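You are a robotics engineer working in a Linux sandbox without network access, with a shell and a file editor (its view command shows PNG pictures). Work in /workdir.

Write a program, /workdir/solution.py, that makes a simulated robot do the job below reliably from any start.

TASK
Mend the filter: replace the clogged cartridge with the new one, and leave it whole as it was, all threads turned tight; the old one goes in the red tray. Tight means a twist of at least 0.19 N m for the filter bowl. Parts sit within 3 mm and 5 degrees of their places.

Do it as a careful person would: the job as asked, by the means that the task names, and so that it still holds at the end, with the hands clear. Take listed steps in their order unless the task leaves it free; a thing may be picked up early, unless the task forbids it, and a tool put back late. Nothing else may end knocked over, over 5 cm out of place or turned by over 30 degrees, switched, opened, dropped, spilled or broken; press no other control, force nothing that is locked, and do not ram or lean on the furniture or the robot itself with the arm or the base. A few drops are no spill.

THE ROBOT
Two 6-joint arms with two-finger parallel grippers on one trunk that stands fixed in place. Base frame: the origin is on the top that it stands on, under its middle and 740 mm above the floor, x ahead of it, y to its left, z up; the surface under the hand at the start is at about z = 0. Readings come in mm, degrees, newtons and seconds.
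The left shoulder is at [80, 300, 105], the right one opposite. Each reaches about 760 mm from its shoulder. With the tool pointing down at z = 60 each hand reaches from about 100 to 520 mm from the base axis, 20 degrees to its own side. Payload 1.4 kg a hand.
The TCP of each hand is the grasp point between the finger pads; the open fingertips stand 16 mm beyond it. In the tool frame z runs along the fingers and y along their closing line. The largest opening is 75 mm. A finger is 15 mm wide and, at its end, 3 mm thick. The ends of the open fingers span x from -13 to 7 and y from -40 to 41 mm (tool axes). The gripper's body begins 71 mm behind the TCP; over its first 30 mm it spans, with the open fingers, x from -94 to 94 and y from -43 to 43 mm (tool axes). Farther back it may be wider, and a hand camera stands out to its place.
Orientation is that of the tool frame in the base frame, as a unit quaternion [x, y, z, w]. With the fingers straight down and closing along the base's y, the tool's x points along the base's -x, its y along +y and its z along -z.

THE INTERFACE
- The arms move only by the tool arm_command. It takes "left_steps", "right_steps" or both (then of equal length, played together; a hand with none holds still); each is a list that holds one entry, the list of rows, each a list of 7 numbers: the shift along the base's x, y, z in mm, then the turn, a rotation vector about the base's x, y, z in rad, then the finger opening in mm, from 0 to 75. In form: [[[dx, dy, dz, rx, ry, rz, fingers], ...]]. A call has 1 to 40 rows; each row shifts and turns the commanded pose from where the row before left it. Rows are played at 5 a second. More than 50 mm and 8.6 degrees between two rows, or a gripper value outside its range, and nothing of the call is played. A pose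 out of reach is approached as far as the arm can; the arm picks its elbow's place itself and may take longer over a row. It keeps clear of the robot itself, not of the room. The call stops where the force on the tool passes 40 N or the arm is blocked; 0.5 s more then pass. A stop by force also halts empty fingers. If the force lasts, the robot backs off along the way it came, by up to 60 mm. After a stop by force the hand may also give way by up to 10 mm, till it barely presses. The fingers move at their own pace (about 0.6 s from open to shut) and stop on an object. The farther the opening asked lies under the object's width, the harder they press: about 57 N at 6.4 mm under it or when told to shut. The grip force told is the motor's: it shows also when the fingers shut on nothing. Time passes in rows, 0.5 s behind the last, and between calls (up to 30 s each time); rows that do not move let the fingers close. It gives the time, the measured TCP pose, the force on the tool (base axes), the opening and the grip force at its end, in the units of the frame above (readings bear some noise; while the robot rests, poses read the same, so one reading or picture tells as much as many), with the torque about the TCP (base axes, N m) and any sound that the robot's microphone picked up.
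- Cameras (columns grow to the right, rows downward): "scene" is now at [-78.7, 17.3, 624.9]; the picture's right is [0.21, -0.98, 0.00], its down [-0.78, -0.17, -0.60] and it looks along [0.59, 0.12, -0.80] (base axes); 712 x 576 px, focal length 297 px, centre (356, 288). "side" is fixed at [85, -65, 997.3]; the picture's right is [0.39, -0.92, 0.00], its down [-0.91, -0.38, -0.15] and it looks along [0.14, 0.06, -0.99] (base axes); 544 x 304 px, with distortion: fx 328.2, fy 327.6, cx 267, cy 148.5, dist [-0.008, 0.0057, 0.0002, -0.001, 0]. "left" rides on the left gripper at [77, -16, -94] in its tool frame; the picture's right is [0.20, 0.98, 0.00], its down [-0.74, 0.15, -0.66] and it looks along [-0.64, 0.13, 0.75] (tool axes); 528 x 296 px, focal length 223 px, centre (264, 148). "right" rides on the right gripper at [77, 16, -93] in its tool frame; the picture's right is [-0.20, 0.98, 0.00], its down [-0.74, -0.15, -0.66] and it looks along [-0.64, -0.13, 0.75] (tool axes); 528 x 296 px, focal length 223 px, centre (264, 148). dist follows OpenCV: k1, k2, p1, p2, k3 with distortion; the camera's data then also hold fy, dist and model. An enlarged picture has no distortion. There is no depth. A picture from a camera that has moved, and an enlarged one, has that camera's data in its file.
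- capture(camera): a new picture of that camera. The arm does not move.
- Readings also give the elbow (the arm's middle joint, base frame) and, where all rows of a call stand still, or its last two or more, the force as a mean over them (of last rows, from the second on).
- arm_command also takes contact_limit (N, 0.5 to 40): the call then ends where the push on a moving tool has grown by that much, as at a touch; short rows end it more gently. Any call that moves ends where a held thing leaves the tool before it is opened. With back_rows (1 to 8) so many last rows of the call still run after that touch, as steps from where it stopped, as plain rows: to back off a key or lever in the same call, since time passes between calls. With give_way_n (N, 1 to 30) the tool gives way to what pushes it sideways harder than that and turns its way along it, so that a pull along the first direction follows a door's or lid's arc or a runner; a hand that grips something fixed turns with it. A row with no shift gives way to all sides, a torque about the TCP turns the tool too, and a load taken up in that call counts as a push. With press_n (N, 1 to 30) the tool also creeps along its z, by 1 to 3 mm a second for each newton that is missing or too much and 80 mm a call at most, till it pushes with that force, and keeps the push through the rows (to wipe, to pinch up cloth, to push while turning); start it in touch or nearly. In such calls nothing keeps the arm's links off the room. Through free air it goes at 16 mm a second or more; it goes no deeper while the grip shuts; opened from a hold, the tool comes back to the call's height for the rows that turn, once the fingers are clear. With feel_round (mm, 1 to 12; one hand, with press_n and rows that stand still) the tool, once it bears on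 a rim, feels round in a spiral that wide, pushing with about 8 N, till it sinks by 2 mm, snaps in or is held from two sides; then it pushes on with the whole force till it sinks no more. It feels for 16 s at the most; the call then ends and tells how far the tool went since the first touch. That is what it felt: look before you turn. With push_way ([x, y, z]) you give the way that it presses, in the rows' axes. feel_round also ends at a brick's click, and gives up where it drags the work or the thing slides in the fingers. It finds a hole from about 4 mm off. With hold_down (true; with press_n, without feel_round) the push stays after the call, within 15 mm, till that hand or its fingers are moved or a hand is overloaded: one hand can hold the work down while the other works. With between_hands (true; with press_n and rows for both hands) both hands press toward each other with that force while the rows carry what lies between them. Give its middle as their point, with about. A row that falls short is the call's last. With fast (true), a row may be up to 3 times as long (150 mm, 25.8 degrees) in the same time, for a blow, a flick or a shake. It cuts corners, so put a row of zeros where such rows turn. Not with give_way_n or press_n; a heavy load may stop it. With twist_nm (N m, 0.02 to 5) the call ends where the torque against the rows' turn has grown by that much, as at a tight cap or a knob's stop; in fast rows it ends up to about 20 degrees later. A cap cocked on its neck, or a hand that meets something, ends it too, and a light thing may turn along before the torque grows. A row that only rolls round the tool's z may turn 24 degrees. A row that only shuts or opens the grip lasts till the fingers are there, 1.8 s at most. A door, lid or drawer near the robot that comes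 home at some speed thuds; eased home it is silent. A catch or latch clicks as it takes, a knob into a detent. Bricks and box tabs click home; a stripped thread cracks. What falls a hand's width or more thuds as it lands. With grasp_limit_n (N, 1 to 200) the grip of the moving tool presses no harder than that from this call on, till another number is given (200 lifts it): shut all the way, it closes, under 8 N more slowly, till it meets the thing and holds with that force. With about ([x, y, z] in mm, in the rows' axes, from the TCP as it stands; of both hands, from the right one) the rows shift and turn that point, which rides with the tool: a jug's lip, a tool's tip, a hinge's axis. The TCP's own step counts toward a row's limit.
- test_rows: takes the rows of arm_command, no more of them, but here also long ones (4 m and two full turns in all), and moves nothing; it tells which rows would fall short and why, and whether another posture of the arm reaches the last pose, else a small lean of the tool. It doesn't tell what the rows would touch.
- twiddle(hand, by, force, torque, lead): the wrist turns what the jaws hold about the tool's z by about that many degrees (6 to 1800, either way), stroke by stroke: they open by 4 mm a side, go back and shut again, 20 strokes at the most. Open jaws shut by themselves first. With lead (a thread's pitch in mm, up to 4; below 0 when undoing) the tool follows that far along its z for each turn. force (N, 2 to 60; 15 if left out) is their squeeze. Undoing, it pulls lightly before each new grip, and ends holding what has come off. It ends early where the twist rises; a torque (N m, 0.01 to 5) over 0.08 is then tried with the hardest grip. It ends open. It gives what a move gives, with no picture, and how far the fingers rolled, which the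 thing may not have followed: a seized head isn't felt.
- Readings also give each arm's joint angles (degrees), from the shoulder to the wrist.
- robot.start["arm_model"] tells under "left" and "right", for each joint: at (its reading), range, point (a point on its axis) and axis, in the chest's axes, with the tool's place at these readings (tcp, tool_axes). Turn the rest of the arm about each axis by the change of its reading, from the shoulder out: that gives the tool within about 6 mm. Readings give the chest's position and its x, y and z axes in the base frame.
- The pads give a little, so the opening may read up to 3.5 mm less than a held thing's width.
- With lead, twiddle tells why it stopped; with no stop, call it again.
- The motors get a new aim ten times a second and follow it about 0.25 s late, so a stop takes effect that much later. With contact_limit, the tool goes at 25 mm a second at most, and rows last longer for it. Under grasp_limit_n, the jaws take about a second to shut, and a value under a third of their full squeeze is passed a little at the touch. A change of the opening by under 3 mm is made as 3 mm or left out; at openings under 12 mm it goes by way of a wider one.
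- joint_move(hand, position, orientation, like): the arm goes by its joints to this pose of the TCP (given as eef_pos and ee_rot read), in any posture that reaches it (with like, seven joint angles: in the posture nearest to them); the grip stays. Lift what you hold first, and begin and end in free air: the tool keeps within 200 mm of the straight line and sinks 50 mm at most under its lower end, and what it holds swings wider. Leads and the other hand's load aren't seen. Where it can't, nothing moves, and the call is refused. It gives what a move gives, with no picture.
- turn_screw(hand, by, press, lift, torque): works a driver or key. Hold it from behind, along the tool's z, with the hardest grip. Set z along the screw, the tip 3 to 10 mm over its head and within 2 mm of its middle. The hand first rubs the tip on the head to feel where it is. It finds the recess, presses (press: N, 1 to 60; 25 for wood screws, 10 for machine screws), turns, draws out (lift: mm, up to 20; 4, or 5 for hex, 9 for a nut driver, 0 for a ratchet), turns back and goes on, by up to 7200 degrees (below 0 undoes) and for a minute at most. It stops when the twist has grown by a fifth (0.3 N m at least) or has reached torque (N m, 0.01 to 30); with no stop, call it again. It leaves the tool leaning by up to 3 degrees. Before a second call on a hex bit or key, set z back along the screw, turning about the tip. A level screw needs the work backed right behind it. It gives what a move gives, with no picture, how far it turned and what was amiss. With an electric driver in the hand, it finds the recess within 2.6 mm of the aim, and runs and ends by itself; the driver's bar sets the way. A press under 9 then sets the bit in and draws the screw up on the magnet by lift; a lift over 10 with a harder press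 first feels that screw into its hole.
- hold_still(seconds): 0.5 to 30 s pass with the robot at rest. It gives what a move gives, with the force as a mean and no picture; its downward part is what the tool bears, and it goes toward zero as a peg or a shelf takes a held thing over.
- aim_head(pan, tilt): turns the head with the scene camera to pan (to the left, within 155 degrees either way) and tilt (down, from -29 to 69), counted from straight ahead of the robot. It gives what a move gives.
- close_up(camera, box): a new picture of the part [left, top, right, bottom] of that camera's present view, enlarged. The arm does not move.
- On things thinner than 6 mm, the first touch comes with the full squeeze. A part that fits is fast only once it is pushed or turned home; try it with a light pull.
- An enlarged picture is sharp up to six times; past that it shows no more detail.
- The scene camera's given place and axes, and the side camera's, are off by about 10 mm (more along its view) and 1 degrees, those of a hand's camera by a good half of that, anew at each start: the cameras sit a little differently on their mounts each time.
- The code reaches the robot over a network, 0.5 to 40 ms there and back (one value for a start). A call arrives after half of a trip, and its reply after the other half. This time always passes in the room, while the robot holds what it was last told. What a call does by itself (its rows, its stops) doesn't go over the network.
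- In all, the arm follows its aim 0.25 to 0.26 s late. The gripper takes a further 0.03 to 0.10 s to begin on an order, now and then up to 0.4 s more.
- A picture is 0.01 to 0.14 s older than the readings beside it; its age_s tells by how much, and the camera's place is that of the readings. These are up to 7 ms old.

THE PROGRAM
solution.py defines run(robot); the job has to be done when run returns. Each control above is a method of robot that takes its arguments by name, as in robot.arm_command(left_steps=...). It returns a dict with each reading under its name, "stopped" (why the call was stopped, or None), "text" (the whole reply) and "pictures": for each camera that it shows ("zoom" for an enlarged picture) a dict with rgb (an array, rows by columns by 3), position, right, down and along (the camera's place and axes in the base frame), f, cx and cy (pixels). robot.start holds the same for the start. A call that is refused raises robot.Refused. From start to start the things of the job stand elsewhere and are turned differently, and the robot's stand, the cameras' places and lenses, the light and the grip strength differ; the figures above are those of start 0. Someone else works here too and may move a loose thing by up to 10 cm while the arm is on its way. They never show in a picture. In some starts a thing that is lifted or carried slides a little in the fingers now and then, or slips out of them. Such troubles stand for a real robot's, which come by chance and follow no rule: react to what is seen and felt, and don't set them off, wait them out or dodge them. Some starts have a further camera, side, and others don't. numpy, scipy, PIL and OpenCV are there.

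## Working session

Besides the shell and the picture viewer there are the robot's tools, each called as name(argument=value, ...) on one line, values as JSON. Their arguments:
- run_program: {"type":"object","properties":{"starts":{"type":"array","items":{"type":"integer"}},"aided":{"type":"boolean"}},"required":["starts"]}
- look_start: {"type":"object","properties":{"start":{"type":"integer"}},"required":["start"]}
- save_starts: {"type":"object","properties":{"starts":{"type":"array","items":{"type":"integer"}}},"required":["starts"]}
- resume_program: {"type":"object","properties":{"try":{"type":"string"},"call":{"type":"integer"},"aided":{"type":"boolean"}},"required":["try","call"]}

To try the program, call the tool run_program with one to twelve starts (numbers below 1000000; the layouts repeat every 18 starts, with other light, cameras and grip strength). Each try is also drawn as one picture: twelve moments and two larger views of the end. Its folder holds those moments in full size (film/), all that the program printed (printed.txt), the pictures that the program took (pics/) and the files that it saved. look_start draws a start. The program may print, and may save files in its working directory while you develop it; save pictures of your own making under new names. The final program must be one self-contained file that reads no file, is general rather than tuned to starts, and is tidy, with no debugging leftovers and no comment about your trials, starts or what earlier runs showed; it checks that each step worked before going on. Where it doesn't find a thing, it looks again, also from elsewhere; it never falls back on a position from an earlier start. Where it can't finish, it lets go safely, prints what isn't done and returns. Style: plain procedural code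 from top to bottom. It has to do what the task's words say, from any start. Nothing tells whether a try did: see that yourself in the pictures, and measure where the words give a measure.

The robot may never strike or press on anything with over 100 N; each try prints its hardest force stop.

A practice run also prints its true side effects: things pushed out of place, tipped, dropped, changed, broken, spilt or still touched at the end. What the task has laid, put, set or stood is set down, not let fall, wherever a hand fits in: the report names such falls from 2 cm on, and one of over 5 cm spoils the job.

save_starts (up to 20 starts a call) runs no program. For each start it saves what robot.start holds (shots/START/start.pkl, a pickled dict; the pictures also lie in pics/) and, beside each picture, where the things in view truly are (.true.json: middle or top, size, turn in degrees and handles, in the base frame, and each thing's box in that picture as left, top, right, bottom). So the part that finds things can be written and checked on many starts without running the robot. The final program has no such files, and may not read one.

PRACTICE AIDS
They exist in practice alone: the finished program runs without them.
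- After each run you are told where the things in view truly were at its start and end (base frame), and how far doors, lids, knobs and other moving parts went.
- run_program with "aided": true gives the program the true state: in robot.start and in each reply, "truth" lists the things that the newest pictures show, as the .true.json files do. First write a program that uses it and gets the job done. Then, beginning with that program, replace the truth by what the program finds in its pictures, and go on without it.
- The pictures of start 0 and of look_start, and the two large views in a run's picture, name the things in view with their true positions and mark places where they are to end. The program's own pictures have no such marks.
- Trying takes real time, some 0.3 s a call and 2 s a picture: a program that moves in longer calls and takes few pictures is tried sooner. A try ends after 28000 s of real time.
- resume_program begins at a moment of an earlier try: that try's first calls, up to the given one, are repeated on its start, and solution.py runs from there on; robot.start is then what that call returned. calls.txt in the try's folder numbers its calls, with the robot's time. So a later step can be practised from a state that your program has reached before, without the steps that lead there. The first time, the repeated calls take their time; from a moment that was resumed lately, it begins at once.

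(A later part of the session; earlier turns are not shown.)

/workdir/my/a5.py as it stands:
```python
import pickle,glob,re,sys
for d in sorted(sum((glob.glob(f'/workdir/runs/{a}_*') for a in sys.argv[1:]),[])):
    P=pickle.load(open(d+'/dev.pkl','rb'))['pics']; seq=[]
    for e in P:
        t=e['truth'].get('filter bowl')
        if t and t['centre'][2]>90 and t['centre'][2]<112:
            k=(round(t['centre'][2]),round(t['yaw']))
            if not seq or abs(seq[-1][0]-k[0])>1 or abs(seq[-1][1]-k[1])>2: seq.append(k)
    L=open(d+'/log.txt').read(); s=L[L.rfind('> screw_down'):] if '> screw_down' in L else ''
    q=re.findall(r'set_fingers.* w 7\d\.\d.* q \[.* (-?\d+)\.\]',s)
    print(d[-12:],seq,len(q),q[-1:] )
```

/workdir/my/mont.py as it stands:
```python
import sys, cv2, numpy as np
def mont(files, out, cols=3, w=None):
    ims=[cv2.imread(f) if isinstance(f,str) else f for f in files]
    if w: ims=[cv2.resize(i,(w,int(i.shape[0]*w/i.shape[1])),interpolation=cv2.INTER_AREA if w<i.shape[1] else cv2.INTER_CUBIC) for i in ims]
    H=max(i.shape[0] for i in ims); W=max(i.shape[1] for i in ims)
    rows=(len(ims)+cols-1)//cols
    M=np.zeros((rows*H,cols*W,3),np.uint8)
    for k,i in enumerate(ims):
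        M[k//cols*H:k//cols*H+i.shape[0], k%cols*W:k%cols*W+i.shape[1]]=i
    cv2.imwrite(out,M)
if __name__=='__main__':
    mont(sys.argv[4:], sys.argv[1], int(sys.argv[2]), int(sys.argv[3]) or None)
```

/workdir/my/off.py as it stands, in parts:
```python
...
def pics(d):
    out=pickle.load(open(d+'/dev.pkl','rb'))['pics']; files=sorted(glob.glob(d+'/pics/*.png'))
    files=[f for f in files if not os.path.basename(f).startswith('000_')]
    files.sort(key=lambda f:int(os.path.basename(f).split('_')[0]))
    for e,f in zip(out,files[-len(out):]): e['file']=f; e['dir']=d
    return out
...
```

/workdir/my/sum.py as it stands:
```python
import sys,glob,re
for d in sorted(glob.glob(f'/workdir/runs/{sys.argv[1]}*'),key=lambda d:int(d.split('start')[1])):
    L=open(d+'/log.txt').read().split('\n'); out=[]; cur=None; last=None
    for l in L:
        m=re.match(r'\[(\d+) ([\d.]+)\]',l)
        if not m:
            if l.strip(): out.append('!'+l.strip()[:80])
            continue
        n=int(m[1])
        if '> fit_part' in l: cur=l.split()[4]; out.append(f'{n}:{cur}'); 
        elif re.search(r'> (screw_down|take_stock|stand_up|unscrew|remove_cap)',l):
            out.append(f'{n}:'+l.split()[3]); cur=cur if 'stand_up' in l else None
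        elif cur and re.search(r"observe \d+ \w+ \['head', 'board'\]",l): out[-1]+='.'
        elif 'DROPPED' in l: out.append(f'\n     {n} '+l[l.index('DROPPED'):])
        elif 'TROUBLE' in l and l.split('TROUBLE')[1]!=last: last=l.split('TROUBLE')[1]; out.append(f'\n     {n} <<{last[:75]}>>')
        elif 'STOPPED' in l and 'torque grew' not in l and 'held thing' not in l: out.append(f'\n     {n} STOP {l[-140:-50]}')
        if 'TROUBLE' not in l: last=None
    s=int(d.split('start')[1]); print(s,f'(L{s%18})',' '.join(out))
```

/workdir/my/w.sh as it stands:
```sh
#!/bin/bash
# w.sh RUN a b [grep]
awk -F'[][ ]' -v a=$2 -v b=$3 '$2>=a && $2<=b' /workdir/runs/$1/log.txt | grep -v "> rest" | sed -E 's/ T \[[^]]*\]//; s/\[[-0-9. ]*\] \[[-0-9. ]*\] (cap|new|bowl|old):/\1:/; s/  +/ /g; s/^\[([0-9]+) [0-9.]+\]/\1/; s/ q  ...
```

run_program(starts=[409,410,411,412,413,414,415,416,417,424,427,435], aided=true)

```text
start 409: the program ran to its end; ended at 564 s after 407 calls; force stops 0; side effects: none; picture: runs/057_start409/film.png
truly, at the start (base frame, mm): new cartridge middle [150.0, -200.0, 16.0], turned 85.0 degrees; centring cap middle [300.0, -50.0, 126.0], turned -90.0 degrees; filter bowl middle [300.0, -50.0, 98.0], turned -90.0 degrees; clogged cartridge middle [300.0, -50.0, 91.0], turned -90.0 degrees; scrap tray top [310.0, 155.0, 16.0], turned -90.0 degrees; yellow t-shirt middle [526.0, 406.0, 35.0], its own corners (two of the hem, then the upper outer ends) [[622.0, 420.0, 2.0], [535.0, 440.0, 2.0], [450.0, 473.0, 1.0], [565.0, 319.0, 1.0]], the middle of its top edge [440.0, 356.0, 9.0], 22% lying open; red tray middle [310.0, 155.0, 27.0], turned -90.0 degrees; teal t-shirt middle [439.0, -458.0, 29.0], its own corners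 (two of the hem, then the upper outer ends) [[493.0, -442.0, 1.0], [481.0, -505.0, 1.0], [447.0, -558.0, 2.0], [394.0, -442.0, 1.0]], the middle of its top edge [444.0, -512.0, 27.0], 21% lying open; filter parts board middle [345.0, -50.0, 12.0], turned -90.0 degrees; filter head middle [300.0, -50.0, 42.0], turned -90.0 degrees; filter leaflet middle [623.0, -50.0, 133.0], turned -92.0 degrees
truly, at the end (base frame, mm): new cartridge middle [300.0, -50.0, 91.0], turned 44.0 degrees; centring cap middle [300.0, -51.0, 126.0], turned -89.0 degrees; filter bowl middle [300.0, -50.0, 98.0], turned -56.0 degrees; clogged cartridge middle [310.0, 155.0, 51.0], turned 92.0 degrees; scrap tray top [310.0, 155.0, 16.0], turned -90.0 degrees; teal t-shirt middle [439.0, -458.0, 29.0], its own corners (two of the hem, then the upper outer ends) [[493.0, -442.0, 1.0], [481.0, -505.0, 1.0], [447.0, -558.0, 2.0], [394.0, -442.0, 1.0]], the middle of its top edge [444.0, -512.0, 27.0], 21% lying open; red tray middle [310.0, 155.0, 27.0], turned -90.0 degrees; yellow t-shirt middle [526.0, 406.0, 35.0], its own corners (two of the hem, then the upper outer ends) [[622.0, 420.0, 2.0], [535.0, 440.0, 2.0], [450.0, 473.0, 1.0], [565.0, 319.0, 1.0]], the middle of its top edge [440.0, 356.0, 9.0], 22% lying open; filter head middle [300.0, -50.0, 42.0], turned -90.0 degrees; filter parts board middle [345.0, -50.0, 12.0], turned -90.0 degrees
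The filter is mended.

start 410: the program ran to its end; ended at 514 s after 344 calls; force stops 0; side effects: none; picture: runs/057_start410/film.png
truly, at the start (base frame, mm): new cartridge middle [242.0, -97.0, 47.0], turned -29.0 degrees; centring cap middle [300.0, 50.0, 126.0], turned -90.0 degrees; filter bowl middle [300.0, 50.0, 98.0], turned -90.0 degrees; clogged cartridge middle [300.0, 50.0, 91.0], turned -90.0 degrees; scrap tray top [310.0, 255.0, 16.0], turned -90.0 degrees; teal t-shirt middle [439.0, -358.0, 29.0], its own corners (two of the hem, then the upper outer ends) [[493.0, -342.0, 1.0], [481.0, -405.0, 1.0], [447.0, -458.0, 2.0], [394.0, -342.0, 1.0]], the middle of its top edge [444.0, -412.0, 27.0], 21% lying open; red tray middle [310.0, 255.0, 27.0], turned -90.0 degrees; yellow t-shirt middle [526.0, 506.0, 35.0], its own corners (two of the hem, then the upper outer ends) [[622.0, 520.0, 2.0], [535.0, 540.0, 2.0], [450.0, 573.0, 1.0], [565.0, 419.0, 1.0]], the middle of its top edge [440.0, 456.0, 9.0], 22% lying open; filter parts board middle [345.0, 50.0, 12.0], turned -90.0 degrees; filter head middle [300.0, 50.0, 42.0], turned -90.0 degrees; filter leaflet middle [626.0, 70.0, 133.0], turned -92.0 degrees
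truly, at the end (base frame, mm): new cartridge middle [300.0, 49.0, 91.0], turned -25.0 degrees; centring cap middle [299.0, 49.0, 126.0], turned -90.0 degrees; filter bowl middle [300.0, 50.0, 98.0], turned -67.0 degrees; clogged cartridge middle [308.0, 255.0, 51.0], turned 141.0 degrees; scrap tray top [310.0, 255.0, 16.0], turned -90.0 degrees; red tray middle [310.0, 255.0, 27.0], turned -90.0 degrees; teal t-shirt middle [439.0, -358.0, 29.0], its own corners (two of the hem, then the upper outer ends) [[493.0, -342.0, 1.0], [481.0, -405.0, 1.0], [447.0, -458.0, 2.0], [394.0, -342.0, 1.0]], the middle of its top edge [444.0, -412.0, 27.0], 21% lying open; yellow t-shirt middle [526.0, 506.0, 35.0], its own corners (two of the hem, then the upper outer ends) [[622.0, 520.0, 2.0], [535.0, 540.0, 2.0], [450.0, 573.0, 1.0], [565.0, 419.0, 1.0]], the middle of its top edge [440.0, 456.0, 9.0], 22% lying open; filter head middle [300.0, 50.0, 42.0], turned -90.0 degrees; filter parts board middle [345.0, 50.0, 12.0], turned -90.0 degrees
The filter is mended.

start 411: the program ran to its end; ended at 611 s after 394 calls; force stops 0; side effects: none; picture: runs/057_start411/film.png
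truly, at the start (base frame, mm): new cartridge middle [390.0, -94.0, 47.0], turned 124.0 degrees; centring cap middle [300.0, -100.0, 126.0], turned -90.0 degrees; filter bowl middle [300.0, -100.0, 98.0], turned -90.0 degrees; clogged cartridge middle [300.0, -100.0, 91.0], turned -90.0 degrees; scrap tray top [310.0, 105.0, 16.0], turned -90.0 degrees; yellow t-shirt middle [526.0, 356.0, 35.0], its own corners (two of the hem, then the upper outer ends) [[622.0, 370.0, 2.0], [535.0, 390.0, 2.0], [450.0, 423.0, 1.0], [565.0, 269.0, 1.0]], the middle of its top edge [440.0, 306.0, 9.0], 22% lying open; red tray middle [310.0, 105.0, 27.0], turned -90.0 degrees; filter parts board middle [345.0, -100.0, 12.0], turned -90.0 degrees; teal t-shirt middle [439.0, -508.0, 29.0], its own corners (two of the hem, then the upper outer ends) [[493.0, -492.0, 1.0], [481.0, -555.0, 1.0], [447.0, -608.0, 2.0], [394.0, -492.0, 1.0]], the middle of its top edge [444.0, -562.0, 27.0], 21% lying open; filter head middle [300.0, -100.0, 42.0], turned -90.0 degrees; filter leaflet middle [612.0, -104.0, 133.0], turned -89.0 degrees
truly, at the end (base frame, mm): new cartridge middle [300.0, -100.0, 91.0], turned 133.0 degrees; centring cap middle [300.0, -101.0, 126.0], turned -70.0 degrees; filter bowl middle [300.0, -100.0, 98.0], turned -56.0 degrees; clogged cartridge middle [307.0, 105.0, 51.0], turned 83.0 degrees; scrap tray top [310.0, 105.0, 16.0], turned -90.0 degrees; teal t-shirt middle [439.0, -508.0, 29.0], its own corners (two of the hem, then the upper outer ends) [[493.0, -492.0, 1.0], [481.0, -555.0, 1.0], [447.0, -608.0, 2.0], [394.0, -492.0, 1.0]], the middle of its top edge [444.0, -562.0, 27.0], 21% lying open; yellow t-shirt middle [526.0, 356.0, 35.0], its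 own corners (two of the hem, then the upper outer ends) [[622.0, 370.0, 2.0], [535.0, 390.0, 2.0], [450.0, 423.0, 1.0], [565.0, 269.0, 1.0]], the middle of its top edge [440.0, 306.0, 9.0], 22% lying open; red tray middle [310.0, 105.0, 27.0], turned -90.0 degrees; filter head middle [300.0, -100.0, 42.0], turned -90.0 degrees; filter parts board middle [345.0, -100.0, 12.0], turned -90.0 degrees; filter leaflet middle [612.0, -104.0, 133.0], turned -89.0 degrees
the fingers missed the cap
The filter is mended.

start 412: the program ran to its end; ended at 532 s after 388 calls; force stops 0; side effects: none; picture: runs/057_start412/film.png
truly, at the start (base frame, mm): new cartridge middle [321.0, -231.0, 47.0], turned -40.0 degrees; centring cap middle [250.0, -100.0, 126.0], turned -90.0 degrees; filter bowl middle [250.0, -100.0, 98.0], turned -90.0 degrees; clogged cartridge middle [250.0, -100.0, 91.0], turned -90.0 degrees; scrap tray top [260.0, 105.0, 16.0], turned -90.0 degrees; yellow t-shirt middle [476.0, 356.0, 35.0], its own corners (two of the hem, then the upper outer ends) [[572.0, 370.0, 2.0], [485.0, 390.0, 2.0], [400.0, 423.0, 1.0], [515.0, 269.0, 1.0]], the middle of its top edge [390.0, 306.0, 9.0], 22% lying open; teal t-shirt middle [389.0, -508.0, 29.0], its own corners (two of the hem, then the upper outer ends) [[443.0, -492.0, 1.0], [431.0, -555.0, 1.0], [397.0, -608.0, 2.0], [344.0, -492.0, 1.0]], the middle of its top edge [394.0, -562.0, 27.0], 21% lying open; filter parts board middle [295.0, -100.0, 12.0], turned -90.0 degrees; red tray middle [260.0, 105.0, 27.0], turned -90.0 degrees; filter head middle [250.0, -100.0, 42.0], turned -90.0 degrees; filter leaflet middle [582.0, -94.0, 133.0], turned -91.0 degrees
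truly, at the end (base frame, mm): new cartridge middle [250.0, -100.0, 91.0], turned -7.0 degrees; centring cap middle [250.0, -100.0, 126.0], turned -79.0 degrees; filter bowl middle [250.0, -100.0, 98.0], turned -60.0 degrees; clogged cartridge middle [258.0, 106.0, 51.0], turned 73.0 degrees; scrap tray top [260.0, 105.0, 16.0], turned -90.0 degrees; yellow t-shirt middle [476.0, 356.0, 35.0], its own corners (two of the hem, then the upper outer ends) [[572.0, 370.0, 2.0], [485.0, 390.0, 2.0], [400.0, 423.0, 1.0], [515.0, 269.0, 1.0]], the middle of its top edge [390.0, 306.0, 9.0], 22% lying open; teal t-shirt middle [389.0, -508.0, 29.0], its own corners (two of the hem, then the upper outer ends) [[443.0, -492.0, 1.0], [431.0, -555.0, 1.0], [397.0, -608.0, 2.0], [344.0, -492.0, 1.0]], the middle of its top edge [394.0, -562.0, 27.0], 21% lying open; red tray middle [260.0, 105.0, 27.0], turned -90.0 degrees; filter head middle [250.0, -100.0, 42.0], turned -90.0 degrees; filter parts board middle [295.0, -100.0, 12.0], turned -90.0 degrees; filter leaflet middle [582.0, -94.0, 133.0], turned -91.0 degrees
the cap is not where it was
The filter is mended.

start 413: the program ran to its end; ended at 541 s after 408 calls; force stops 0; side effects: none; picture: runs/057_start413/film.png
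truly, at the start (base frame, mm): new cartridge middle [220.0, -152.0, 47.0], turned 103.0 degrees; centring cap middle [250.0, 0.0, 126.0], turned -90.0 degrees; filter bowl middle [250.0, 0.0, 98.0], turned -90.0 degrees; clogged cartridge middle [250.0, 0.0, 91.0], turned -90.0 degrees; scrap tray top [260.0, 205.0, 16.0], turned -90.0 degrees; teal t-shirt middle [389.0, -408.0, 29.0], its own corners (two of the hem, then the upper outer ends) [[443.0, -392.0, 1.0], [431.0, -455.0, 1.0], [397.0, -508.0, 2.0], [344.0, -392.0, 1.0]], the middle of its top edge [394.0, -462.0, 27.0], 21% lying open; red tray middle [260.0, 205.0, 27.0], turned -90.0 degrees; yellow t-shirt middle [476.0, 456.0, 35.0], its own corners (two of the hem, then the upper outer ends) [[572.0, 470.0, 2.0], [485.0, 490.0, 2.0], [400.0, 523.0, 1.0], [515.0, 369.0, 1.0]], the middle of its top edge [390.0, 406.0, 9.0], 22% lying open; filter leaflet middle [562.0, -17.0, 133.0], turned -86.0 degrees; filter parts board middle [295.0, 0.0, 12.0], turned -90.0 degrees; filter head middle [250.0, 0.0, 42.0], turned -90.0 degrees
truly, at the end (base frame, mm): new cartridge middle [250.0, 0.0, 91.0], turned 120.0 degrees; centring cap middle [250.0, 0.0, 126.0], turned -75.0 degrees; filter bowl middle [250.0, 0.0, 98.0], turned -50.0 degrees; clogged cartridge middle [259.0, 205.0, 51.0], turned 123.0 degrees; scrap tray top [260.0, 205.0, 16.0], turned -90.0 degrees; teal t-shirt middle [389.0, -408.0, 29.0], its own corners (two of the hem, then the upper outer ends) [[443.0, -392.0, 1.0], [431.0, -455.0, 1.0], [397.0, -508.0, 2.0], [344.0, -392.0, 1.0]], the middle of its top edge [394.0, -462.0, 27.0], 21% lying open; red tray middle [260.0, 205.0, 27.0], turned -90.0 degrees; yellow t-shirt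 middle [476.0, 456.0, 35.0], its own corners (two of the hem, then the upper outer ends) [[572.0, 470.0, 2.0], [485.0, 490.0, 2.0], [400.0, 523.0, 1.0], [515.0, 369.0, 1.0]], the middle of its top edge [390.0, 406.0, 9.0], 22% lying open; filter head middle [250.0, 0.0, 42.0], turned -90.0 degrees; filter parts board middle [295.0, 0.0, 12.0], turned -90.0 degrees
the bowl does not sit in its place
The filter is mended.

start 414: the program ran to its end; ended at 516 s after 373 calls; force stops 0; side effects: none; picture: runs/057_start414/film.png
truly, at the start (base frame, mm): new cartridge middle [211.0, -148.0, 47.0], turned 58.0 degrees; centring cap middle [250.0, 0.0, 126.0], turned -90.0 degrees; filter bowl middle [250.0, 0.0, 98.0], turned -90.0 degrees; clogged cartridge middle [250.0, 0.0, 91.0], turned -90.0 degrees; scrap tray top [260.0, 205.0, 16.0], turned -90.0 degrees; teal t-shirt middle [389.0, -408.0, 29.0], its own corners (two of the hem, then the upper outer ends) [[443.0, -392.0, 1.0], [431.0, -455.0, 1.0], [397.0, -508.0, 2.0], [344.0, -392.0, 1.0]], the middle of its top edge [394.0, -462.0, 27.0], 21% lying open; red tray middle [260.0, 205.0, 27.0], turned -90.0 degrees; yellow t-shirt middle [476.0, 456.0, 35.0], its own corners (two of the hem, then the upper outer ends) [[572.0, 470.0, 2.0], [485.0, 490.0, 2.0], [400.0, 523.0, 1.0], [515.0, 369.0, 1.0]], the middle of its top edge [390.0, 406.0, 9.0], 22% lying open; filter leaflet middle [567.0, 15.0, 133.0], turned -89.0 degrees; filter parts board middle [295.0, 0.0, 12.0], turned -90.0 degrees; filter head middle [250.0, 0.0, 42.0], turned -90.0 degrees
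truly, at the end (base frame, mm): new cartridge middle [250.0, 0.0, 91.0], turned 74.0 degrees; centring cap middle [250.0, -1.0, 126.0], turned -76.0 degrees; filter bowl middle [250.0, 0.0, 98.0], turned -56.0 degrees; clogged cartridge middle [258.0, 207.0, 51.0], turned 90.0 degrees; scrap tray top [260.0, 205.0, 16.0], turned -90.0 degrees; teal t-shirt middle [389.0, -408.0, 29.0], its own corners (two of the hem, then the upper outer ends) [[443.0, -392.0, 1.0], [431.0, -455.0, 1.0], [397.0, -508.0, 2.0], [344.0, -392.0, 1.0]], the middle of its top edge [394.0, -462.0, 27.0], 21% lying open; red tray middle [260.0, 205.0, 27.0], turned -90.0 degrees; yellow t-shirt middle [476.0, 456.0, 35.0], its own corners (two of the hem, then the upper outer ends) [[572.0, 470.0, 2.0], [485.0, 490.0, 2.0], [400.0, 523.0, 1.0], [515.0, 369.0, 1.0]], the middle of its top edge [390.0, 406.0, 9.0], 22% lying open; filter head middle [250.0, 0.0, 42.0], turned -90.0 degrees; filter parts board middle [295.0, 0.0, 12.0], turned -90.0 degrees
The filter is mended.

start 415: the program ran to its end; ended at 522 s after 382 calls; force stops 0; side effects: none; picture: runs/057_start415/film.png
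truly, at the start (base frame, mm): new cartridge middle [303.0, -250.0, 47.0], turned -54.0 degrees; centring cap middle [300.0, 0.0, 126.0], turned -90.0 degrees; filter bowl middle [300.0, 0.0, 98.0], turned -90.0 degrees; clogged cartridge middle [300.0, 0.0, 91.0], turned -90.0 degrees; scrap tray top [310.0, 205.0, 16.0], turned -90.0 degrees; teal t-shirt middle [439.0, -408.0, 29.0], its own corners (two of the hem, then the upper outer ends) [[493.0, -392.0, 1.0], [481.0, -455.0, 1.0], [447.0, -508.0, 2.0], [394.0, -392.0, 1.0]], the middle of its top edge [444.0, -462.0, 27.0], 21% lying open; red tray middle [310.0, 205.0, 27.0], turned -90.0 degrees; yellow t-shirt middle [526.0, 456.0, 35.0], its own corners (two of the hem, then the upper outer ends) [[622.0, 470.0, 2.0], [535.0, 490.0, 2.0], [450.0, 523.0, 1.0], [565.0, 369.0, 1.0]], the middle of its top edge [440.0, 406.0, 9.0], 22% lying open; filter parts board middle [345.0, 0.0, 12.0], turned -90.0 degrees; filter head middle [300.0, 0.0, 42.0], turned -90.0 degrees; filter leaflet middle [620.0, 16.0, 133.0], turned -87.0 degrees
truly, at the end (base frame, mm): new cartridge middle [300.0, 1.0, 91.0], turned -14.0 degrees; centring cap middle [300.0, 1.0, 126.0], turned -89.0 degrees; filter bowl middle [300.0, 0.0, 98.0], turned -62.0 degrees; clogged cartridge middle [310.0, 206.0, 51.0], turned 133.0 degrees; scrap tray top [310.0, 205.0, 16.0], turned -90.0 degrees; red tray middle [310.0, 205.0, 27.0], turned -90.0 degrees; teal t-shirt middle [439.0, -408.0, 29.0], its own corners (two of the hem, then the upper outer ends) [[493.0, -392.0, 1.0], [481.0, -455.0, 1.0], [447.0, -508.0, 2.0], [394.0, -392.0, 1.0]], the middle of its top edge [444.0, -462.0, 27.0], 21% lying open; yellow t-shirt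 middle [526.0, 456.0, 35.0], its own corners (two of the hem, then the upper outer ends) [[622.0, 470.0, 2.0], [535.0, 490.0, 2.0], [450.0, 523.0, 1.0], [565.0, 369.0, 1.0]], the middle of its top edge [440.0, 406.0, 9.0], 22% lying open; filter head middle [300.0, 0.0, 42.0], turned -90.0 degrees; filter parts board middle [345.0, 0.0, 12.0], turned -90.0 degrees
The filter is mended.

start 416: the program ran to its end; ended at 547 s after 371 calls; force stops 0; side effects: none; picture: runs/057_start416/film.png
truly, at the start (base frame, mm): new cartridge middle [328.0, -241.0, 47.0], turned -56.0 degrees; centring cap middle [300.0, -50.0, 126.0], turned -90.0 degrees; filter bowl middle [300.0, -50.0, 98.0], turned -90.0 degrees; clogged cartridge middle [300.0, -50.0, 91.0], turned -90.0 degrees; scrap tray top [310.0, 155.0, 16.0], turned -90.0 degrees; yellow t-shirt middle [526.0, 406.0, 35.0], its own corners (two of the hem, then the upper outer ends) [[622.0, 420.0, 2.0], [535.0, 440.0, 2.0], [450.0, 473.0, 1.0], [565.0, 319.0, 1.0]], the middle of its top edge [440.0, 356.0, 9.0], 22% lying open; red tray middle [310.0, 155.0, 27.0], turned -90.0 degrees; teal t-shirt middle [439.0, -458.0, 29.0], its own corners (two of the hem, then the upper outer ends) [[493.0, -442.0, 1.0], [481.0, -505.0, 1.0], [447.0, -558.0, 2.0], [394.0, -442.0, 1.0]], the middle of its top edge [444.0, -512.0, 27.0], 21% lying open; filter parts board middle [345.0, -50.0, 12.0], turned -90.0 degrees; filter head middle [300.0, -50.0, 42.0], turned -90.0 degrees; filter leaflet middle [608.0, -49.0, 133.0], turned -85.0 degrees
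truly, at the end (base frame, mm): new cartridge middle [300.0, -49.0, 91.0], turned -155.0 degrees; centring cap middle [300.0, -49.0, 126.0], turned 138.0 degrees; filter bowl middle [300.0, -50.0, 98.0], turned 53.0 degrees; clogged cartridge middle [308.0, 157.0, 51.0], turned 84.0 degrees; scrap tray top [310.0, 155.0, 16.0], turned -90.0 degrees; teal t-shirt middle [439.0, -458.0, 29.0], its own corners (two of the hem, then the upper outer ends) [[493.0, -442.0, 1.0], [481.0, -505.0, 1.0], [447.0, -558.0, 2.0], [394.0, -442.0, 1.0]], the middle of its top edge [444.0, -512.0, 27.0], 21% lying open; red tray middle [310.0, 155.0, 27.0], turned -90.0 degrees; yellow t-shirt middle [526.0, 406.0, 35.0], its own corners (two of the hem, then the upper outer ends) [[622.0, 420.0, 2.0], [535.0, 440.0, 2.0], [450.0, 473.0, 1.0], [565.0, 319.0, 1.0]], the middle of its top edge [440.0, 356.0, 9.0], 22% lying open; filter head middle [300.0, -50.0, 42.0], turned -90.0 degrees; filter parts board middle [345.0, -50.0, 12.0], turned -90.0 degrees
The filter is mended.

start 417: the program ran to its end; ended at 563 s after 378 calls; force stops 0; side effects: none; picture: runs/057_start417/film.png
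truly, at the start (base frame, mm): new cartridge middle [155.0, -82.0, 15.0], turned 83.0 degrees; centring cap middle [300.0, 0.0, 126.0], turned -90.0 degrees; filter bowl middle [300.0, 0.0, 98.0], turned -90.0 degrees; clogged cartridge middle [300.0, 0.0, 91.0], turned -90.0 degrees; scrap tray top [310.0, 205.0, 16.0], turned -90.0 degrees; teal t-shirt middle [439.0, -408.0, 29.0], its own corners (two of the hem, then the upper outer ends) [[493.0, -392.0, 1.0], [481.0, -455.0, 1.0], [447.0, -508.0, 2.0], [394.0, -392.0, 1.0]], the middle of its top edge [444.0, -462.0, 27.0], 21% lying open; red tray middle [310.0, 205.0, 27.0], turned -90.0 degrees; yellow t-shirt middle [526.0, 456.0, 35.0], its own corners (two of the hem, then the upper outer ends) [[622.0, 470.0, 2.0], [535.0, 490.0, 2.0], [450.0, 523.0, 1.0], [565.0, 369.0, 1.0]], the middle of its top edge [440.0, 406.0, 9.0], 22% lying open; filter parts board middle [345.0, 0.0, 12.0], turned -90.0 degrees; filter head middle [300.0, 0.0, 42.0], turned -90.0 degrees; filter leaflet middle [612.0, 9.0, 133.0], turned -87.0 degrees
truly, at the end (base frame, mm): new cartridge middle [300.0, 0.0, 91.0], turned -117.0 degrees; centring cap middle [300.0, 0.0, 126.0], turned -71.0 degrees; filter bowl middle [300.0, -1.0, 98.0], turned -61.0 degrees; clogged cartridge middle [309.0, 205.0, 51.0], turned 131.0 degrees; scrap tray top [310.0, 205.0, 16.0], turned -90.0 degrees; red tray middle [310.0, 205.0, 27.0], turned -90.0 degrees; teal t-shirt middle [439.0, -408.0, 29.0], its own corners (two of the hem, then the upper outer ends) [[493.0, -392.0, 1.0], [481.0, -455.0, 1.0], [447.0, -508.0, 2.0], [394.0, -392.0, 1.0]], the middle of its top edge [444.0, -462.0, 27.0], 21% lying open; yellow t-shirt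 middle [526.0, 456.0, 35.0], its own corners (two of the hem, then the upper outer ends) [[622.0, 470.0, 2.0], [535.0, 490.0, 2.0], [450.0, 523.0, 1.0], [565.0, 369.0, 1.0]], the middle of its top edge [440.0, 406.0, 9.0], 22% lying open; filter head middle [300.0, -1.0, 42.0], turned -90.0 degrees; filter parts board middle [345.0, 0.0, 12.0], turned -90.0 degrees
The filter is mended.

start 424: the program ran to its end; ended at 507 s after 362 calls; force stops 0; side effects: none; picture: runs/057_start424/film.png
truly, at the start (base frame, mm): new cartridge middle [295.0, -272.0, 47.0], turned 99.0 degrees; centring cap middle [250.0, -100.0, 126.0], turned -90.0 degrees; filter bowl middle [250.0, -100.0, 98.0], turned -90.0 degrees; clogged cartridge middle [250.0, -100.0, 91.0], turned -90.0 degrees; scrap tray top [260.0, 105.0, 16.0], turned -90.0 degrees; yellow t-shirt middle [476.0, 356.0, 35.0], its own corners (two of the hem, then the upper outer ends) [[572.0, 370.0, 2.0], [485.0, 390.0, 2.0], [400.0, 423.0, 1.0], [515.0, 269.0, 1.0]], the middle of its top edge [390.0, 306.0, 9.0], 22% lying open; teal t-shirt middle [389.0, -508.0, 29.0], its own corners (two of the hem, then the upper outer ends) [[443.0, -492.0, 1.0], [431.0, -555.0, 1.0], [397.0, -608.0, 2.0], [344.0, -492.0, 1.0]], the middle of its top edge [394.0, -562.0, 27.0], 21% lying open; filter parts board middle [295.0, -100.0, 12.0], turned -90.0 degrees; red tray middle [260.0, 105.0, 27.0], turned -90.0 degrees; filter leaflet middle [565.0, -94.0, 133.0], turned -92.0 degrees; filter head middle [250.0, -100.0, 42.0], turned -90.0 degrees
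truly, at the end (base frame, mm): new cartridge middle [249.0, -100.0, 91.0], turned 141.0 degrees; centring cap middle [249.0, -100.0, 126.0], turned -90.0 degrees; filter bowl middle [250.0, -100.0, 98.0], turned -67.0 degrees; clogged cartridge middle [258.0, 107.0, 51.0], turned 104.0 degrees; scrap tray top [260.0, 105.0, 16.0], turned -90.0 degrees; teal t-shirt middle [389.0, -508.0, 29.0], its own corners (two of the hem, then the upper outer ends) [[443.0, -492.0, 1.0], [431.0, -555.0, 1.0], [397.0, -608.0, 2.0], [344.0, -492.0, 1.0]], the middle of its top edge [394.0, -562.0, 27.0], 21% lying open; yellow t-shirt middle [476.0, 356.0, 35.0], its own corners (two of the hem, then the upper outer ends) [[572.0, 370.0, 2.0], [485.0, 390.0, 2.0], [400.0, 423.0, 1.0], [515.0, 269.0, 1.0]], the middle of its top edge [390.0, 306.0, 9.0], 22% lying open; red tray middle [260.0, 105.0, 27.0], turned -90.0 degrees; filter head middle [250.0, -100.0, 42.0], turned -90.0 degrees; filter parts board middle [295.0, -100.0, 12.0], turned -90.0 degrees; filter leaflet middle [565.0, -94.0, 133.0], turned -92.0 degrees
The filter is mended.

start 427: the program ran to its end; ended at 561 s after 407 calls; force stops 0; side effects: none; picture: runs/057_start427/film.png
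truly, at the start (base frame, mm): new cartridge middle [150.0, -200.0, 16.0], turned 85.0 degrees; centring cap middle [300.0, -50.0, 126.0], turned -90.0 degrees; filter bowl middle [300.0, -50.0, 98.0], turned -90.0 degrees; clogged cartridge middle [300.0, -50.0, 91.0], turned -90.0 degrees; scrap tray top [310.0, 155.0, 16.0], turned -90.0 degrees; yellow t-shirt middle [526.0, 406.0, 35.0], its own corners (two of the hem, then the upper outer ends) [[622.0, 420.0, 2.0], [535.0, 440.0, 2.0], [450.0, 473.0, 1.0], [565.0, 319.0, 1.0]], the middle of its top edge [440.0, 356.0, 9.0], 22% lying open; red tray middle [310.0, 155.0, 27.0], turned -90.0 degrees; teal t-shirt middle [439.0, -458.0, 29.0], its own corners (two of the hem, then the upper outer ends) [[493.0, -442.0, 1.0], [481.0, -505.0, 1.0], [447.0, -558.0, 2.0], [394.0, -442.0, 1.0]], the middle of its top edge [444.0, -512.0, 27.0], 21% lying open; filter parts board middle [345.0, -50.0, 12.0], turned -90.0 degrees; filter head middle [300.0, -50.0, 42.0], turned -90.0 degrees; filter leaflet middle [623.0, -50.0, 133.0], turned -92.0 degrees
truly, at the end (base frame, mm): new cartridge middle [299.0, -50.0, 91.0], turned 43.0 degrees; centring cap middle [299.0, -51.0, 126.0], turned -90.0 degrees; filter bowl middle [300.0, -50.0, 98.0], turned -56.0 degrees; clogged cartridge middle [309.0, 153.0, 51.0], turned 89.0 degrees; scrap tray top [310.0, 155.0, 16.0], turned -90.0 degrees; teal t-shirt middle [439.0, -458.0, 29.0], its own corners (two of the hem, then the upper outer ends) [[493.0, -442.0, 1.0], [481.0, -505.0, 1.0], [447.0, -558.0, 2.0], [394.0, -442.0, 1.0]], the middle of its top edge [444.0, -512.0, 27.0], 21% lying open; red tray middle [310.0, 155.0, 27.0], turned -90.0 degrees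; yellow t-shirt middle [526.0, 406.0, 35.0], its own corners (two of the hem, then the upper outer ends) [[622.0, 420.0, 2.0], [535.0, 440.0, 2.0], [450.0, 473.0, 1.0], [565.0, 319.0, 1.0]], the middle of its top edge [440.0, 356.0, 9.0], 22% lying open; filter head middle [300.0, -50.0, 42.0], turned -90.0 degrees; filter parts board middle [345.0, -50.0, 12.0], turned -90.0 degrees
The filter is mended.

start 435: the program ran to its end; ended at 645 s after 429 calls; force stops 0; side effects: none; picture: runs/057_start435/film.png
truly, at the start (base frame, mm): new cartridge middle [155.0, -82.0, 15.0], turned 83.0 degrees; centring cap middle [300.0, 0.0, 126.0], turned -90.0 degrees; filter bowl middle [300.0, 0.0, 98.0], turned -90.0 degrees; clogged cartridge middle [300.0, 0.0, 91.0], turned -90.0 degrees; scrap tray top [310.0, 205.0, 16.0], turned -90.0 degrees; teal t-shirt middle [439.0, -408.0, 29.0], its own corners (two of the hem, then the upper outer ends) [[493.0, -392.0, 1.0], [481.0, -455.0, 1.0], [447.0, -508.0, 2.0], [394.0, -392.0, 1.0]], the middle of its top edge [444.0, -462.0, 27.0], 21% lying open; red tray middle [310.0, 205.0, 27.0], turned -90.0 degrees; yellow t-shirt middle [526.0, 456.0, 35.0], its own corners (two of the hem, then the upper outer ends) [[622.0, 470.0, 2.0], [535.0, 490.0, 2.0], [450.0, 523.0, 1.0], [565.0, 369.0, 1.0]], the middle of its top edge [440.0, 406.0, 9.0], 22% lying open; filter parts board middle [345.0, 0.0, 12.0], turned -90.0 degrees; filter head middle [300.0, 0.0, 42.0], turned -90.0 degrees; filter leaflet middle [612.0, 9.0, 133.0], turned -87.0 degrees
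truly, at the end (base frame, mm): new cartridge middle [302.0, -1.0, 91.0], turned -2.0 degrees; centring cap middle [302.0, 0.0, 126.0], turned -59.0 degrees; filter bowl middle [301.0, 0.0, 98.0], turned 29.0 degrees; clogged cartridge middle [308.0, 206.0, 51.0], turned 138.0 degrees; scrap tray top [310.0, 205.0, 16.0], turned -90.0 degrees; red tray middle [310.0, 205.0, 27.0], turned -90.0 degrees; teal t-shirt middle [439.0, -408.0, 29.0], its own corners (two of the hem, then the upper outer ends) [[493.0, -392.0, 1.0], [481.0, -455.0, 1.0], [447.0, -508.0, 2.0], [394.0, -392.0, 1.0]], the middle of its top edge [444.0, -462.0, 27.0], 21% lying open; yellow t-shirt middle [526.0, 456.0, 35.0], its own corners (two of the hem, then the upper outer ends) [[622.0, 470.0, 2.0], [535.0, 490.0, 2.0], [450.0, 523.0, 1.0], [565.0, 369.0, 1.0]], the middle of its top edge [440.0, 406.0, 9.0], 22% lying open; filter head middle [301.0, 0.0, 42.0], turned -90.0 degrees; filter parts board middle [345.0, 0.0, 12.0], turned -90.0 degrees
stopped in row 14 (left hand): the held thing left the tool; the commanded pose is now the measured one
The filter is mended.
```

```bash
cd /workdir/my; python3 a5.py 057 | cut -c1-150; python3 sum.py 057 | grep -A2 -E "^(411|413|416|435) " | cut -c1-220; for s in 416 435; do echo == $s; awk '/> screw_down/{f=1} f' ../runs/057_start$s/log.txt | grep -E "set_fingers|STOPPED" | tail -7 | sed -E 's/  +/ /g; s/off .* F/F/' | cut -c1-170; done; ./w.sh 057_start416 236 275 "\['cap'\]" 150 | tail -3
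```

```text
057_start409 [(98, -90), (107, -63), (108, -57), (98, -56)] 9 ['42']
057_start410 [(98, -90), (107, -67), (98, -67)] 9 ['-38']
057_start411 [(98, -90), (107, -65), (107, -57), (98, -56)] 9 ['35']
057_start412 [(98, -90), (107, -63), (107, -59), (98, -60)] 9 ['38']
057_start413 [(98, -90), (107, -63), (97, -50), (107, -50), (98, -50)] 9 ['36']
057_start414 [(98, -90), (108, -57), (98, -56)] 9 ['37']
057_start415 [(98, -90), (107, -62), (98, -62)] 9 ['42']
057_start416 [(98, -90), (107, -62), (98, 53)] 11 ['36']
057_start417 [(98, -90), (107, -65), (108, -58), (98, -61)] 9 ['-40']
057_start424 [(98, -90), (108, -67), (98, -67)] 9 ['32']
057_start427 [(98, -90), (108, -56), (98, -56)] 9 ['38']
057_start435 [(98, -90), (108, -107), (98, 29)] 11 ['18']
411 (L15) 27:unscrew 123:remove_cap 182:new 182:stand_up... 210:cap 210:stand_up. 
     228 << the fingers missed the cap>> 228:take_stock 256:cap 256:stand_up... 293:bowl 293:stand_up... 326:screw_down 389:take_stock
412 (L16) 27:unscrew 128:remove_cap 190:new 190:stand_up... 218:cap 218:stand_up. 
--
413 (L17) 27:unscrew 125:remove_cap 186:new 186:stand_up... 214:cap 214:stand_up... 254:bowl 254:stand_up... 
     282 << the bowl does not sit in its place>> 282:take_stock 293:bowl 293:stand_up..... 340:screw_down 403:take_stock
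414 (L0) 27:unscrew 129:remove_cap 193:new 193:stand_up... 222:cap 222:stand_up... 258:bowl 258:stand_up.... 304:screw_down 368:take_stock
--
416 (L2) 27:unscrew 124:remove_cap 187:new 187:stand_up... 222:cap 222:stand_up... 261:bowl 261:stand_up... 292:screw_down 366:take_stock
417 (L3) 27:unscrew 116:remove_cap 177:new 177:stand_up...... 245:cap 245:stand_up... 280:bowl 280:stand_up... 309:screw_down 373:take_stock
424 (L10) 27:unscrew 129:remove_cap 197:new 197:stand_up... 225:cap 225:stand_up... 263:bowl 263:stand_up... 295:screw_down 357:take_stock
--
435 (L3) 27:unscrew 119:remove_cap 180:new 180:stand_up. 
     197 << stopped in row 14 (left hand): the held thing left the tool; the commanded>> 197:take_stock 214:new 214:stand_up...... 283:cap 283:stand_up... 321:bowl 321:stand_up... 352:screw_down 424:take_stock
== 416
[342 490.0] set_fingers(1) right at [299.6 -54.8 99. ] F [0.7, -0.4, 0.3] T [0.04, 0.09, 0.0] w 54.5 34.8 q [ 50. 22. 85. 75. 86. -67.]
[344 501.3] set_fingers(1) right at [300. -56.7 96. ] F [0.3, 0.1, 1.3] T [-0.01, 0.0, 0.01] w 74.5 0.1 q [38. 22. 85. 75. 87. 60.]
[347 507.9] set_fingers(1) right at [299.9 -55.7 97.6] F [-0.4, 1.0, -0.9] T [-0.02, -0.09, -0.02] w 54.8 34.9 q [ 50. 22. 85. 75. 86. -67.]
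[349 517.2] set_fingers(1) right at [299.9 -56. 96.3] F [-0.4, -0.2, 0.3] T [-0.01, -0.02, 0.01] w 74.8 0.1 q [38. 22. 85. 75. 87. 60.]
[352 523.9] set_fingers(1) right at [299.6 -55.7 97.8] F [0.2, -0.3, -0.3] T [-0.05, 0.14, 0.0] w 55.1 34.5 q [ 50. 22. 85. 75. 86. -67.]
[353 523.9] STOPPED stopped in row 20 (right hand): the torque grew by the amount asked; the commanded pose is now the measured one
[361 536.8] set_fingers(1) right at [299.7 -55. 95.2] F [0.8, -0.4, 0.6] T [-0.02, -0.02, 0.04] w 75.1 0.0 q [39. 26. 80. 76. 86. 36.]
== 435
[402 594.0] set_fingers(1) left at [304.5 3.9 93.8] F [0.7, 0.8, 0.4] T [-0.07, -0.07, 0.02] w 55.0 33.9 q [43. 28. 76. 75. 86. 67.]
[404 602.9] set_fingers(1) left at [303.3 3.6 92.3] F [0.5, 0.1, 0.3] T [0.0, 0.04, 0.03] w 75.0 0.0 q [ 55. 28. 77. 75. 86. -61.]
[407 609.4] set_fingers(1) left at [304.4 3.8 92.5] F [0.3, -1.1, -0.3] T [0.02, -0.02, -0.05] w 55.0 32.9 q [43. 29. 76. 75. 86. 67.]
[409 619.9] set_fingers(1) left at [303.6 2.7 91.7] F [0.3, -0.6, 0.1] T [0.0, 0.03, 0.04] w 75.0 0.1 q [ 55. 28. 77. 74. 86. -60.]
[412 626.4] set_fingers(1) left at [303.7 3.8 93.3] F [-0.4, -0.2, -0.4] T [-0.18, -0.06, -0.01] w 54.8 33.5 q [44. 28. 76. 75. 86. 67.]
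[413 626.4] STOPPED stopped in row 9 (left hand): the torque grew by the amount asked; the commanded pose is now the measured one
[419 635.9] set_fingers(1) left at [303. 3.1 92.6] F [-0.5, 0.2, -0.2] T [-0.05, -0.02, 0.01] w 74.8 0.0 q [48. 35. 66. 79. 86. 18.]
261 observe 261 right ['cap'] share 0.80 cap: est [ -0.2 0.1 125.6] tilt 2.0 ERR [ 0.8 -0.9 -0.4] true tilt 1
261 observe 261 right ['cap'] share 0.82 cap: est [ -0.3 0. 125.9] tilt 2.2 ERR [ 0.7 -1. -0.1] true tilt 1
261 observe 261 right ['cap'] share 0.89 cap: est [ -0.4 -0. 126.3] tilt 2.4 ERR [ 0.6 -1. 0.3] true tilt 1
```

```bash
cd /workdir/my; ./w.sh 057_start413 270 298 "bowl:|reach|press|TROUBLE|set_f|TEXT" 150 | awk '!s[$1 $2]++' | head -16; echo; ./w.sh 057_start411 214 250 "cap:|reach|TROUBLE|set_f|TEXT" 150 | awk '!s[$1 $2]++' | head -16
```

```text
270 reach(3) right at [250.9 -8.4 204.7] off [ 0.4 0.1 -0.2] [-0.2 -0.2 0.1] F [-0.3, 0.6, -1.3] w 55.1 26.5
276 press(1) right at [250.9 -7.4 135.9] off [0.5 1.1 3.1] [ 0.3 -0.3 0. ] F [0.5, 0.2, 3.9] w 55.1 27.0
277 press(1) right at [250.3 -7.1 136.1] off [-0.1 1.4 3.2] [ 0.3 -0.6 0.1] F [1.1, 1.4, 5.5] w 55.1 27.0
278 press(1) right at [250.8 -7.1 136.4] off [0.3 1.4 3.6] [ 0.4 -0.6 0.1] F [0.2, 0.1, 1.5] w 55.1 26.6
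279 set_fingers(1) right at [249.7 -8.5 134.2] off [-0.8 -0. 1.3] [ 0.1 -0.4 0. ] F [-0.1, -1.0, -0.7] w 74.9 0.1
282 observe 282 right ['bowl'] share 0.72 bowl: est [ 0.4 0.1 96.8] tilt 0.4 ERR [ 1.4 0.1 -0.2] true tilt 0
282 TROUBLE the bowl does not sit in its place
288 observe 288 scene ['bowl'] share 0.66 bowl: est [ 1.1 -0.1 92.1] tilt 0.9 ERR [ 2.1 -0.1 -4.9] true tilt 0
291 observe 291 right ['bowl'] share 0.65 bowl: est [ 0.4 0.1 96.5] tilt 0.5 ERR [ 1.4 0.1 -0.5] true tilt 0
294 set_fingers(1) right at [ 282.1 -359.4 237.6] off [-0. 0.1 -2.4] [ 0. -0.1 0.2] F [0.8, 0.0, -0.2] w 74.9 0.0
297 observe 297 right ['bowl'] share 0.74 bowl: est [ 0.4 0.1 96.6] tilt 0.4 ERR [ 1.4 0.1 -0.4] true tilt 0

214 observe 214 right ['cap'] share 0.84 cap: est [ 44.3 -253.4 19.2] tilt 0.3 ERR [ 1.3 0.6 -0.8] true tilt 0
217 reach(3) right at [ 328.2 -355.7 52.1] off [-0.4 -0.8 0. ] [-0.1 -0.2 -0.1] F [-0.7, 0.1, 1.8] w 66.1 0.4
222 reach(5) right at [ 326.2 -353.8 33.9] off [-2.4 1.1 -1.2] [0.3 0.4 0.2] F [0.6, 0.2, -0.3] w 66.2 0.6
227 reach(5) right at [ 328.3 -354.8 29.9] off [-0.3 0.2 -1.1] [ 0.2 0.3 -0. ] F [-1.3, -0.2, -1.2] w 66.1 0.1
228 set_fingers(1) right at [ 329.1 -354.3 30.1] off [ 0.5 0.7 -0.9] [0.1 0.2 0.1] F [-0.3, -0.9, -0.9] w 47.4 53.1
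228 TROUBLE the fingers missed the cap
230 set_fingers(1) right at [ 328.7 -354.4 30.2] off [ 0.1 0.6 -0.9] [0.1 0.2 0.1] F [-0.1, -0.6, -0.1] w 75.0 0.2
248 observe 248 scene ['cap'] share 0.97 cap: est [ 43.5 -254.4 19.1] tilt 0.4 ERR [ 0.5 -0.4 -0.9] true tilt 0
249 observe 249 scene ['cap'] share 0.97 cap: est [ 43.6 -254.5 19. ] tilt 0.5 ERR [ 0.6 -0.5 -1. ] true tilt 0
250 observe 250 scene ['cap'] share 0.57 cap: est [ 43.5 -254.5 19.1] tilt 179.6 ERR [ 0.5 -0.5 -0.9] true tilt 0
```

```bash
cd /workdir/my; python3 - <<'E'
from off import *
ims=[]
for e in pics('/workdir/runs/057_start411'):
    if e['stack'][-2:]==['pick','look_at'] and e['n'] in range(212,270) or e['n'] in (234,235,236) and len(ims)==1:
        print(e['n'],e['stack'][-2:],e['truth'].get('centring cap',{}).get('centre')); ims.append(cv2.resize(cv2.imread(e['file']),(440,247)))
cv2.imwrite('v1.png',np.hstack(ims[:3]))
E
./w.sh 057_start411 256 268 "reach|set_f" 150 | head -5
```

```text
214 ['pick', 'look_at'] [344.0, -354.0, 20.0]
234 ['search', 'find_tray'] [344.0, -354.0, 20.0]
260 ['pick', 'look_at'] [344.0, -354.0, 20.0]
257 set_fingers(1) right at [ 280.8 -358.9 241.5] off [-1.3 0.7 1.5] [-0.4 -0.2 0.6] F [0.3, -0.4, 0.6] w 66.0 0.1
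262 reach(2) right at [ 326.1 -354.4 50. ] off [-1.9 0.9 -0.9] [0.1 0.1 0.5] F [0.2, 0.0, 0.8] w 66.0 0.0
263 reach(1) right at [ 328.6 -355. 34.8] off [0.6 0.3 0.9] [-0. -0.3 0.5] F [-1.1, -0.7, 1.3] w 66.0 0.0
265 reach(2) right at [ 327.3 -354.8 29.2] off [-0.7 0.4 -0.7] [0.2 0.2 0. ] F [-1.3, 0.5, 0.6] w 66.0 0.0
266 set_fingers(1) right at [ 328.4 -354.9 29.2] off [ 0.4 0.4 -0.7] [ 0.1 0.2 -0.1] F [0.0, 0.8, 0.3] w 38.8 53.3
```

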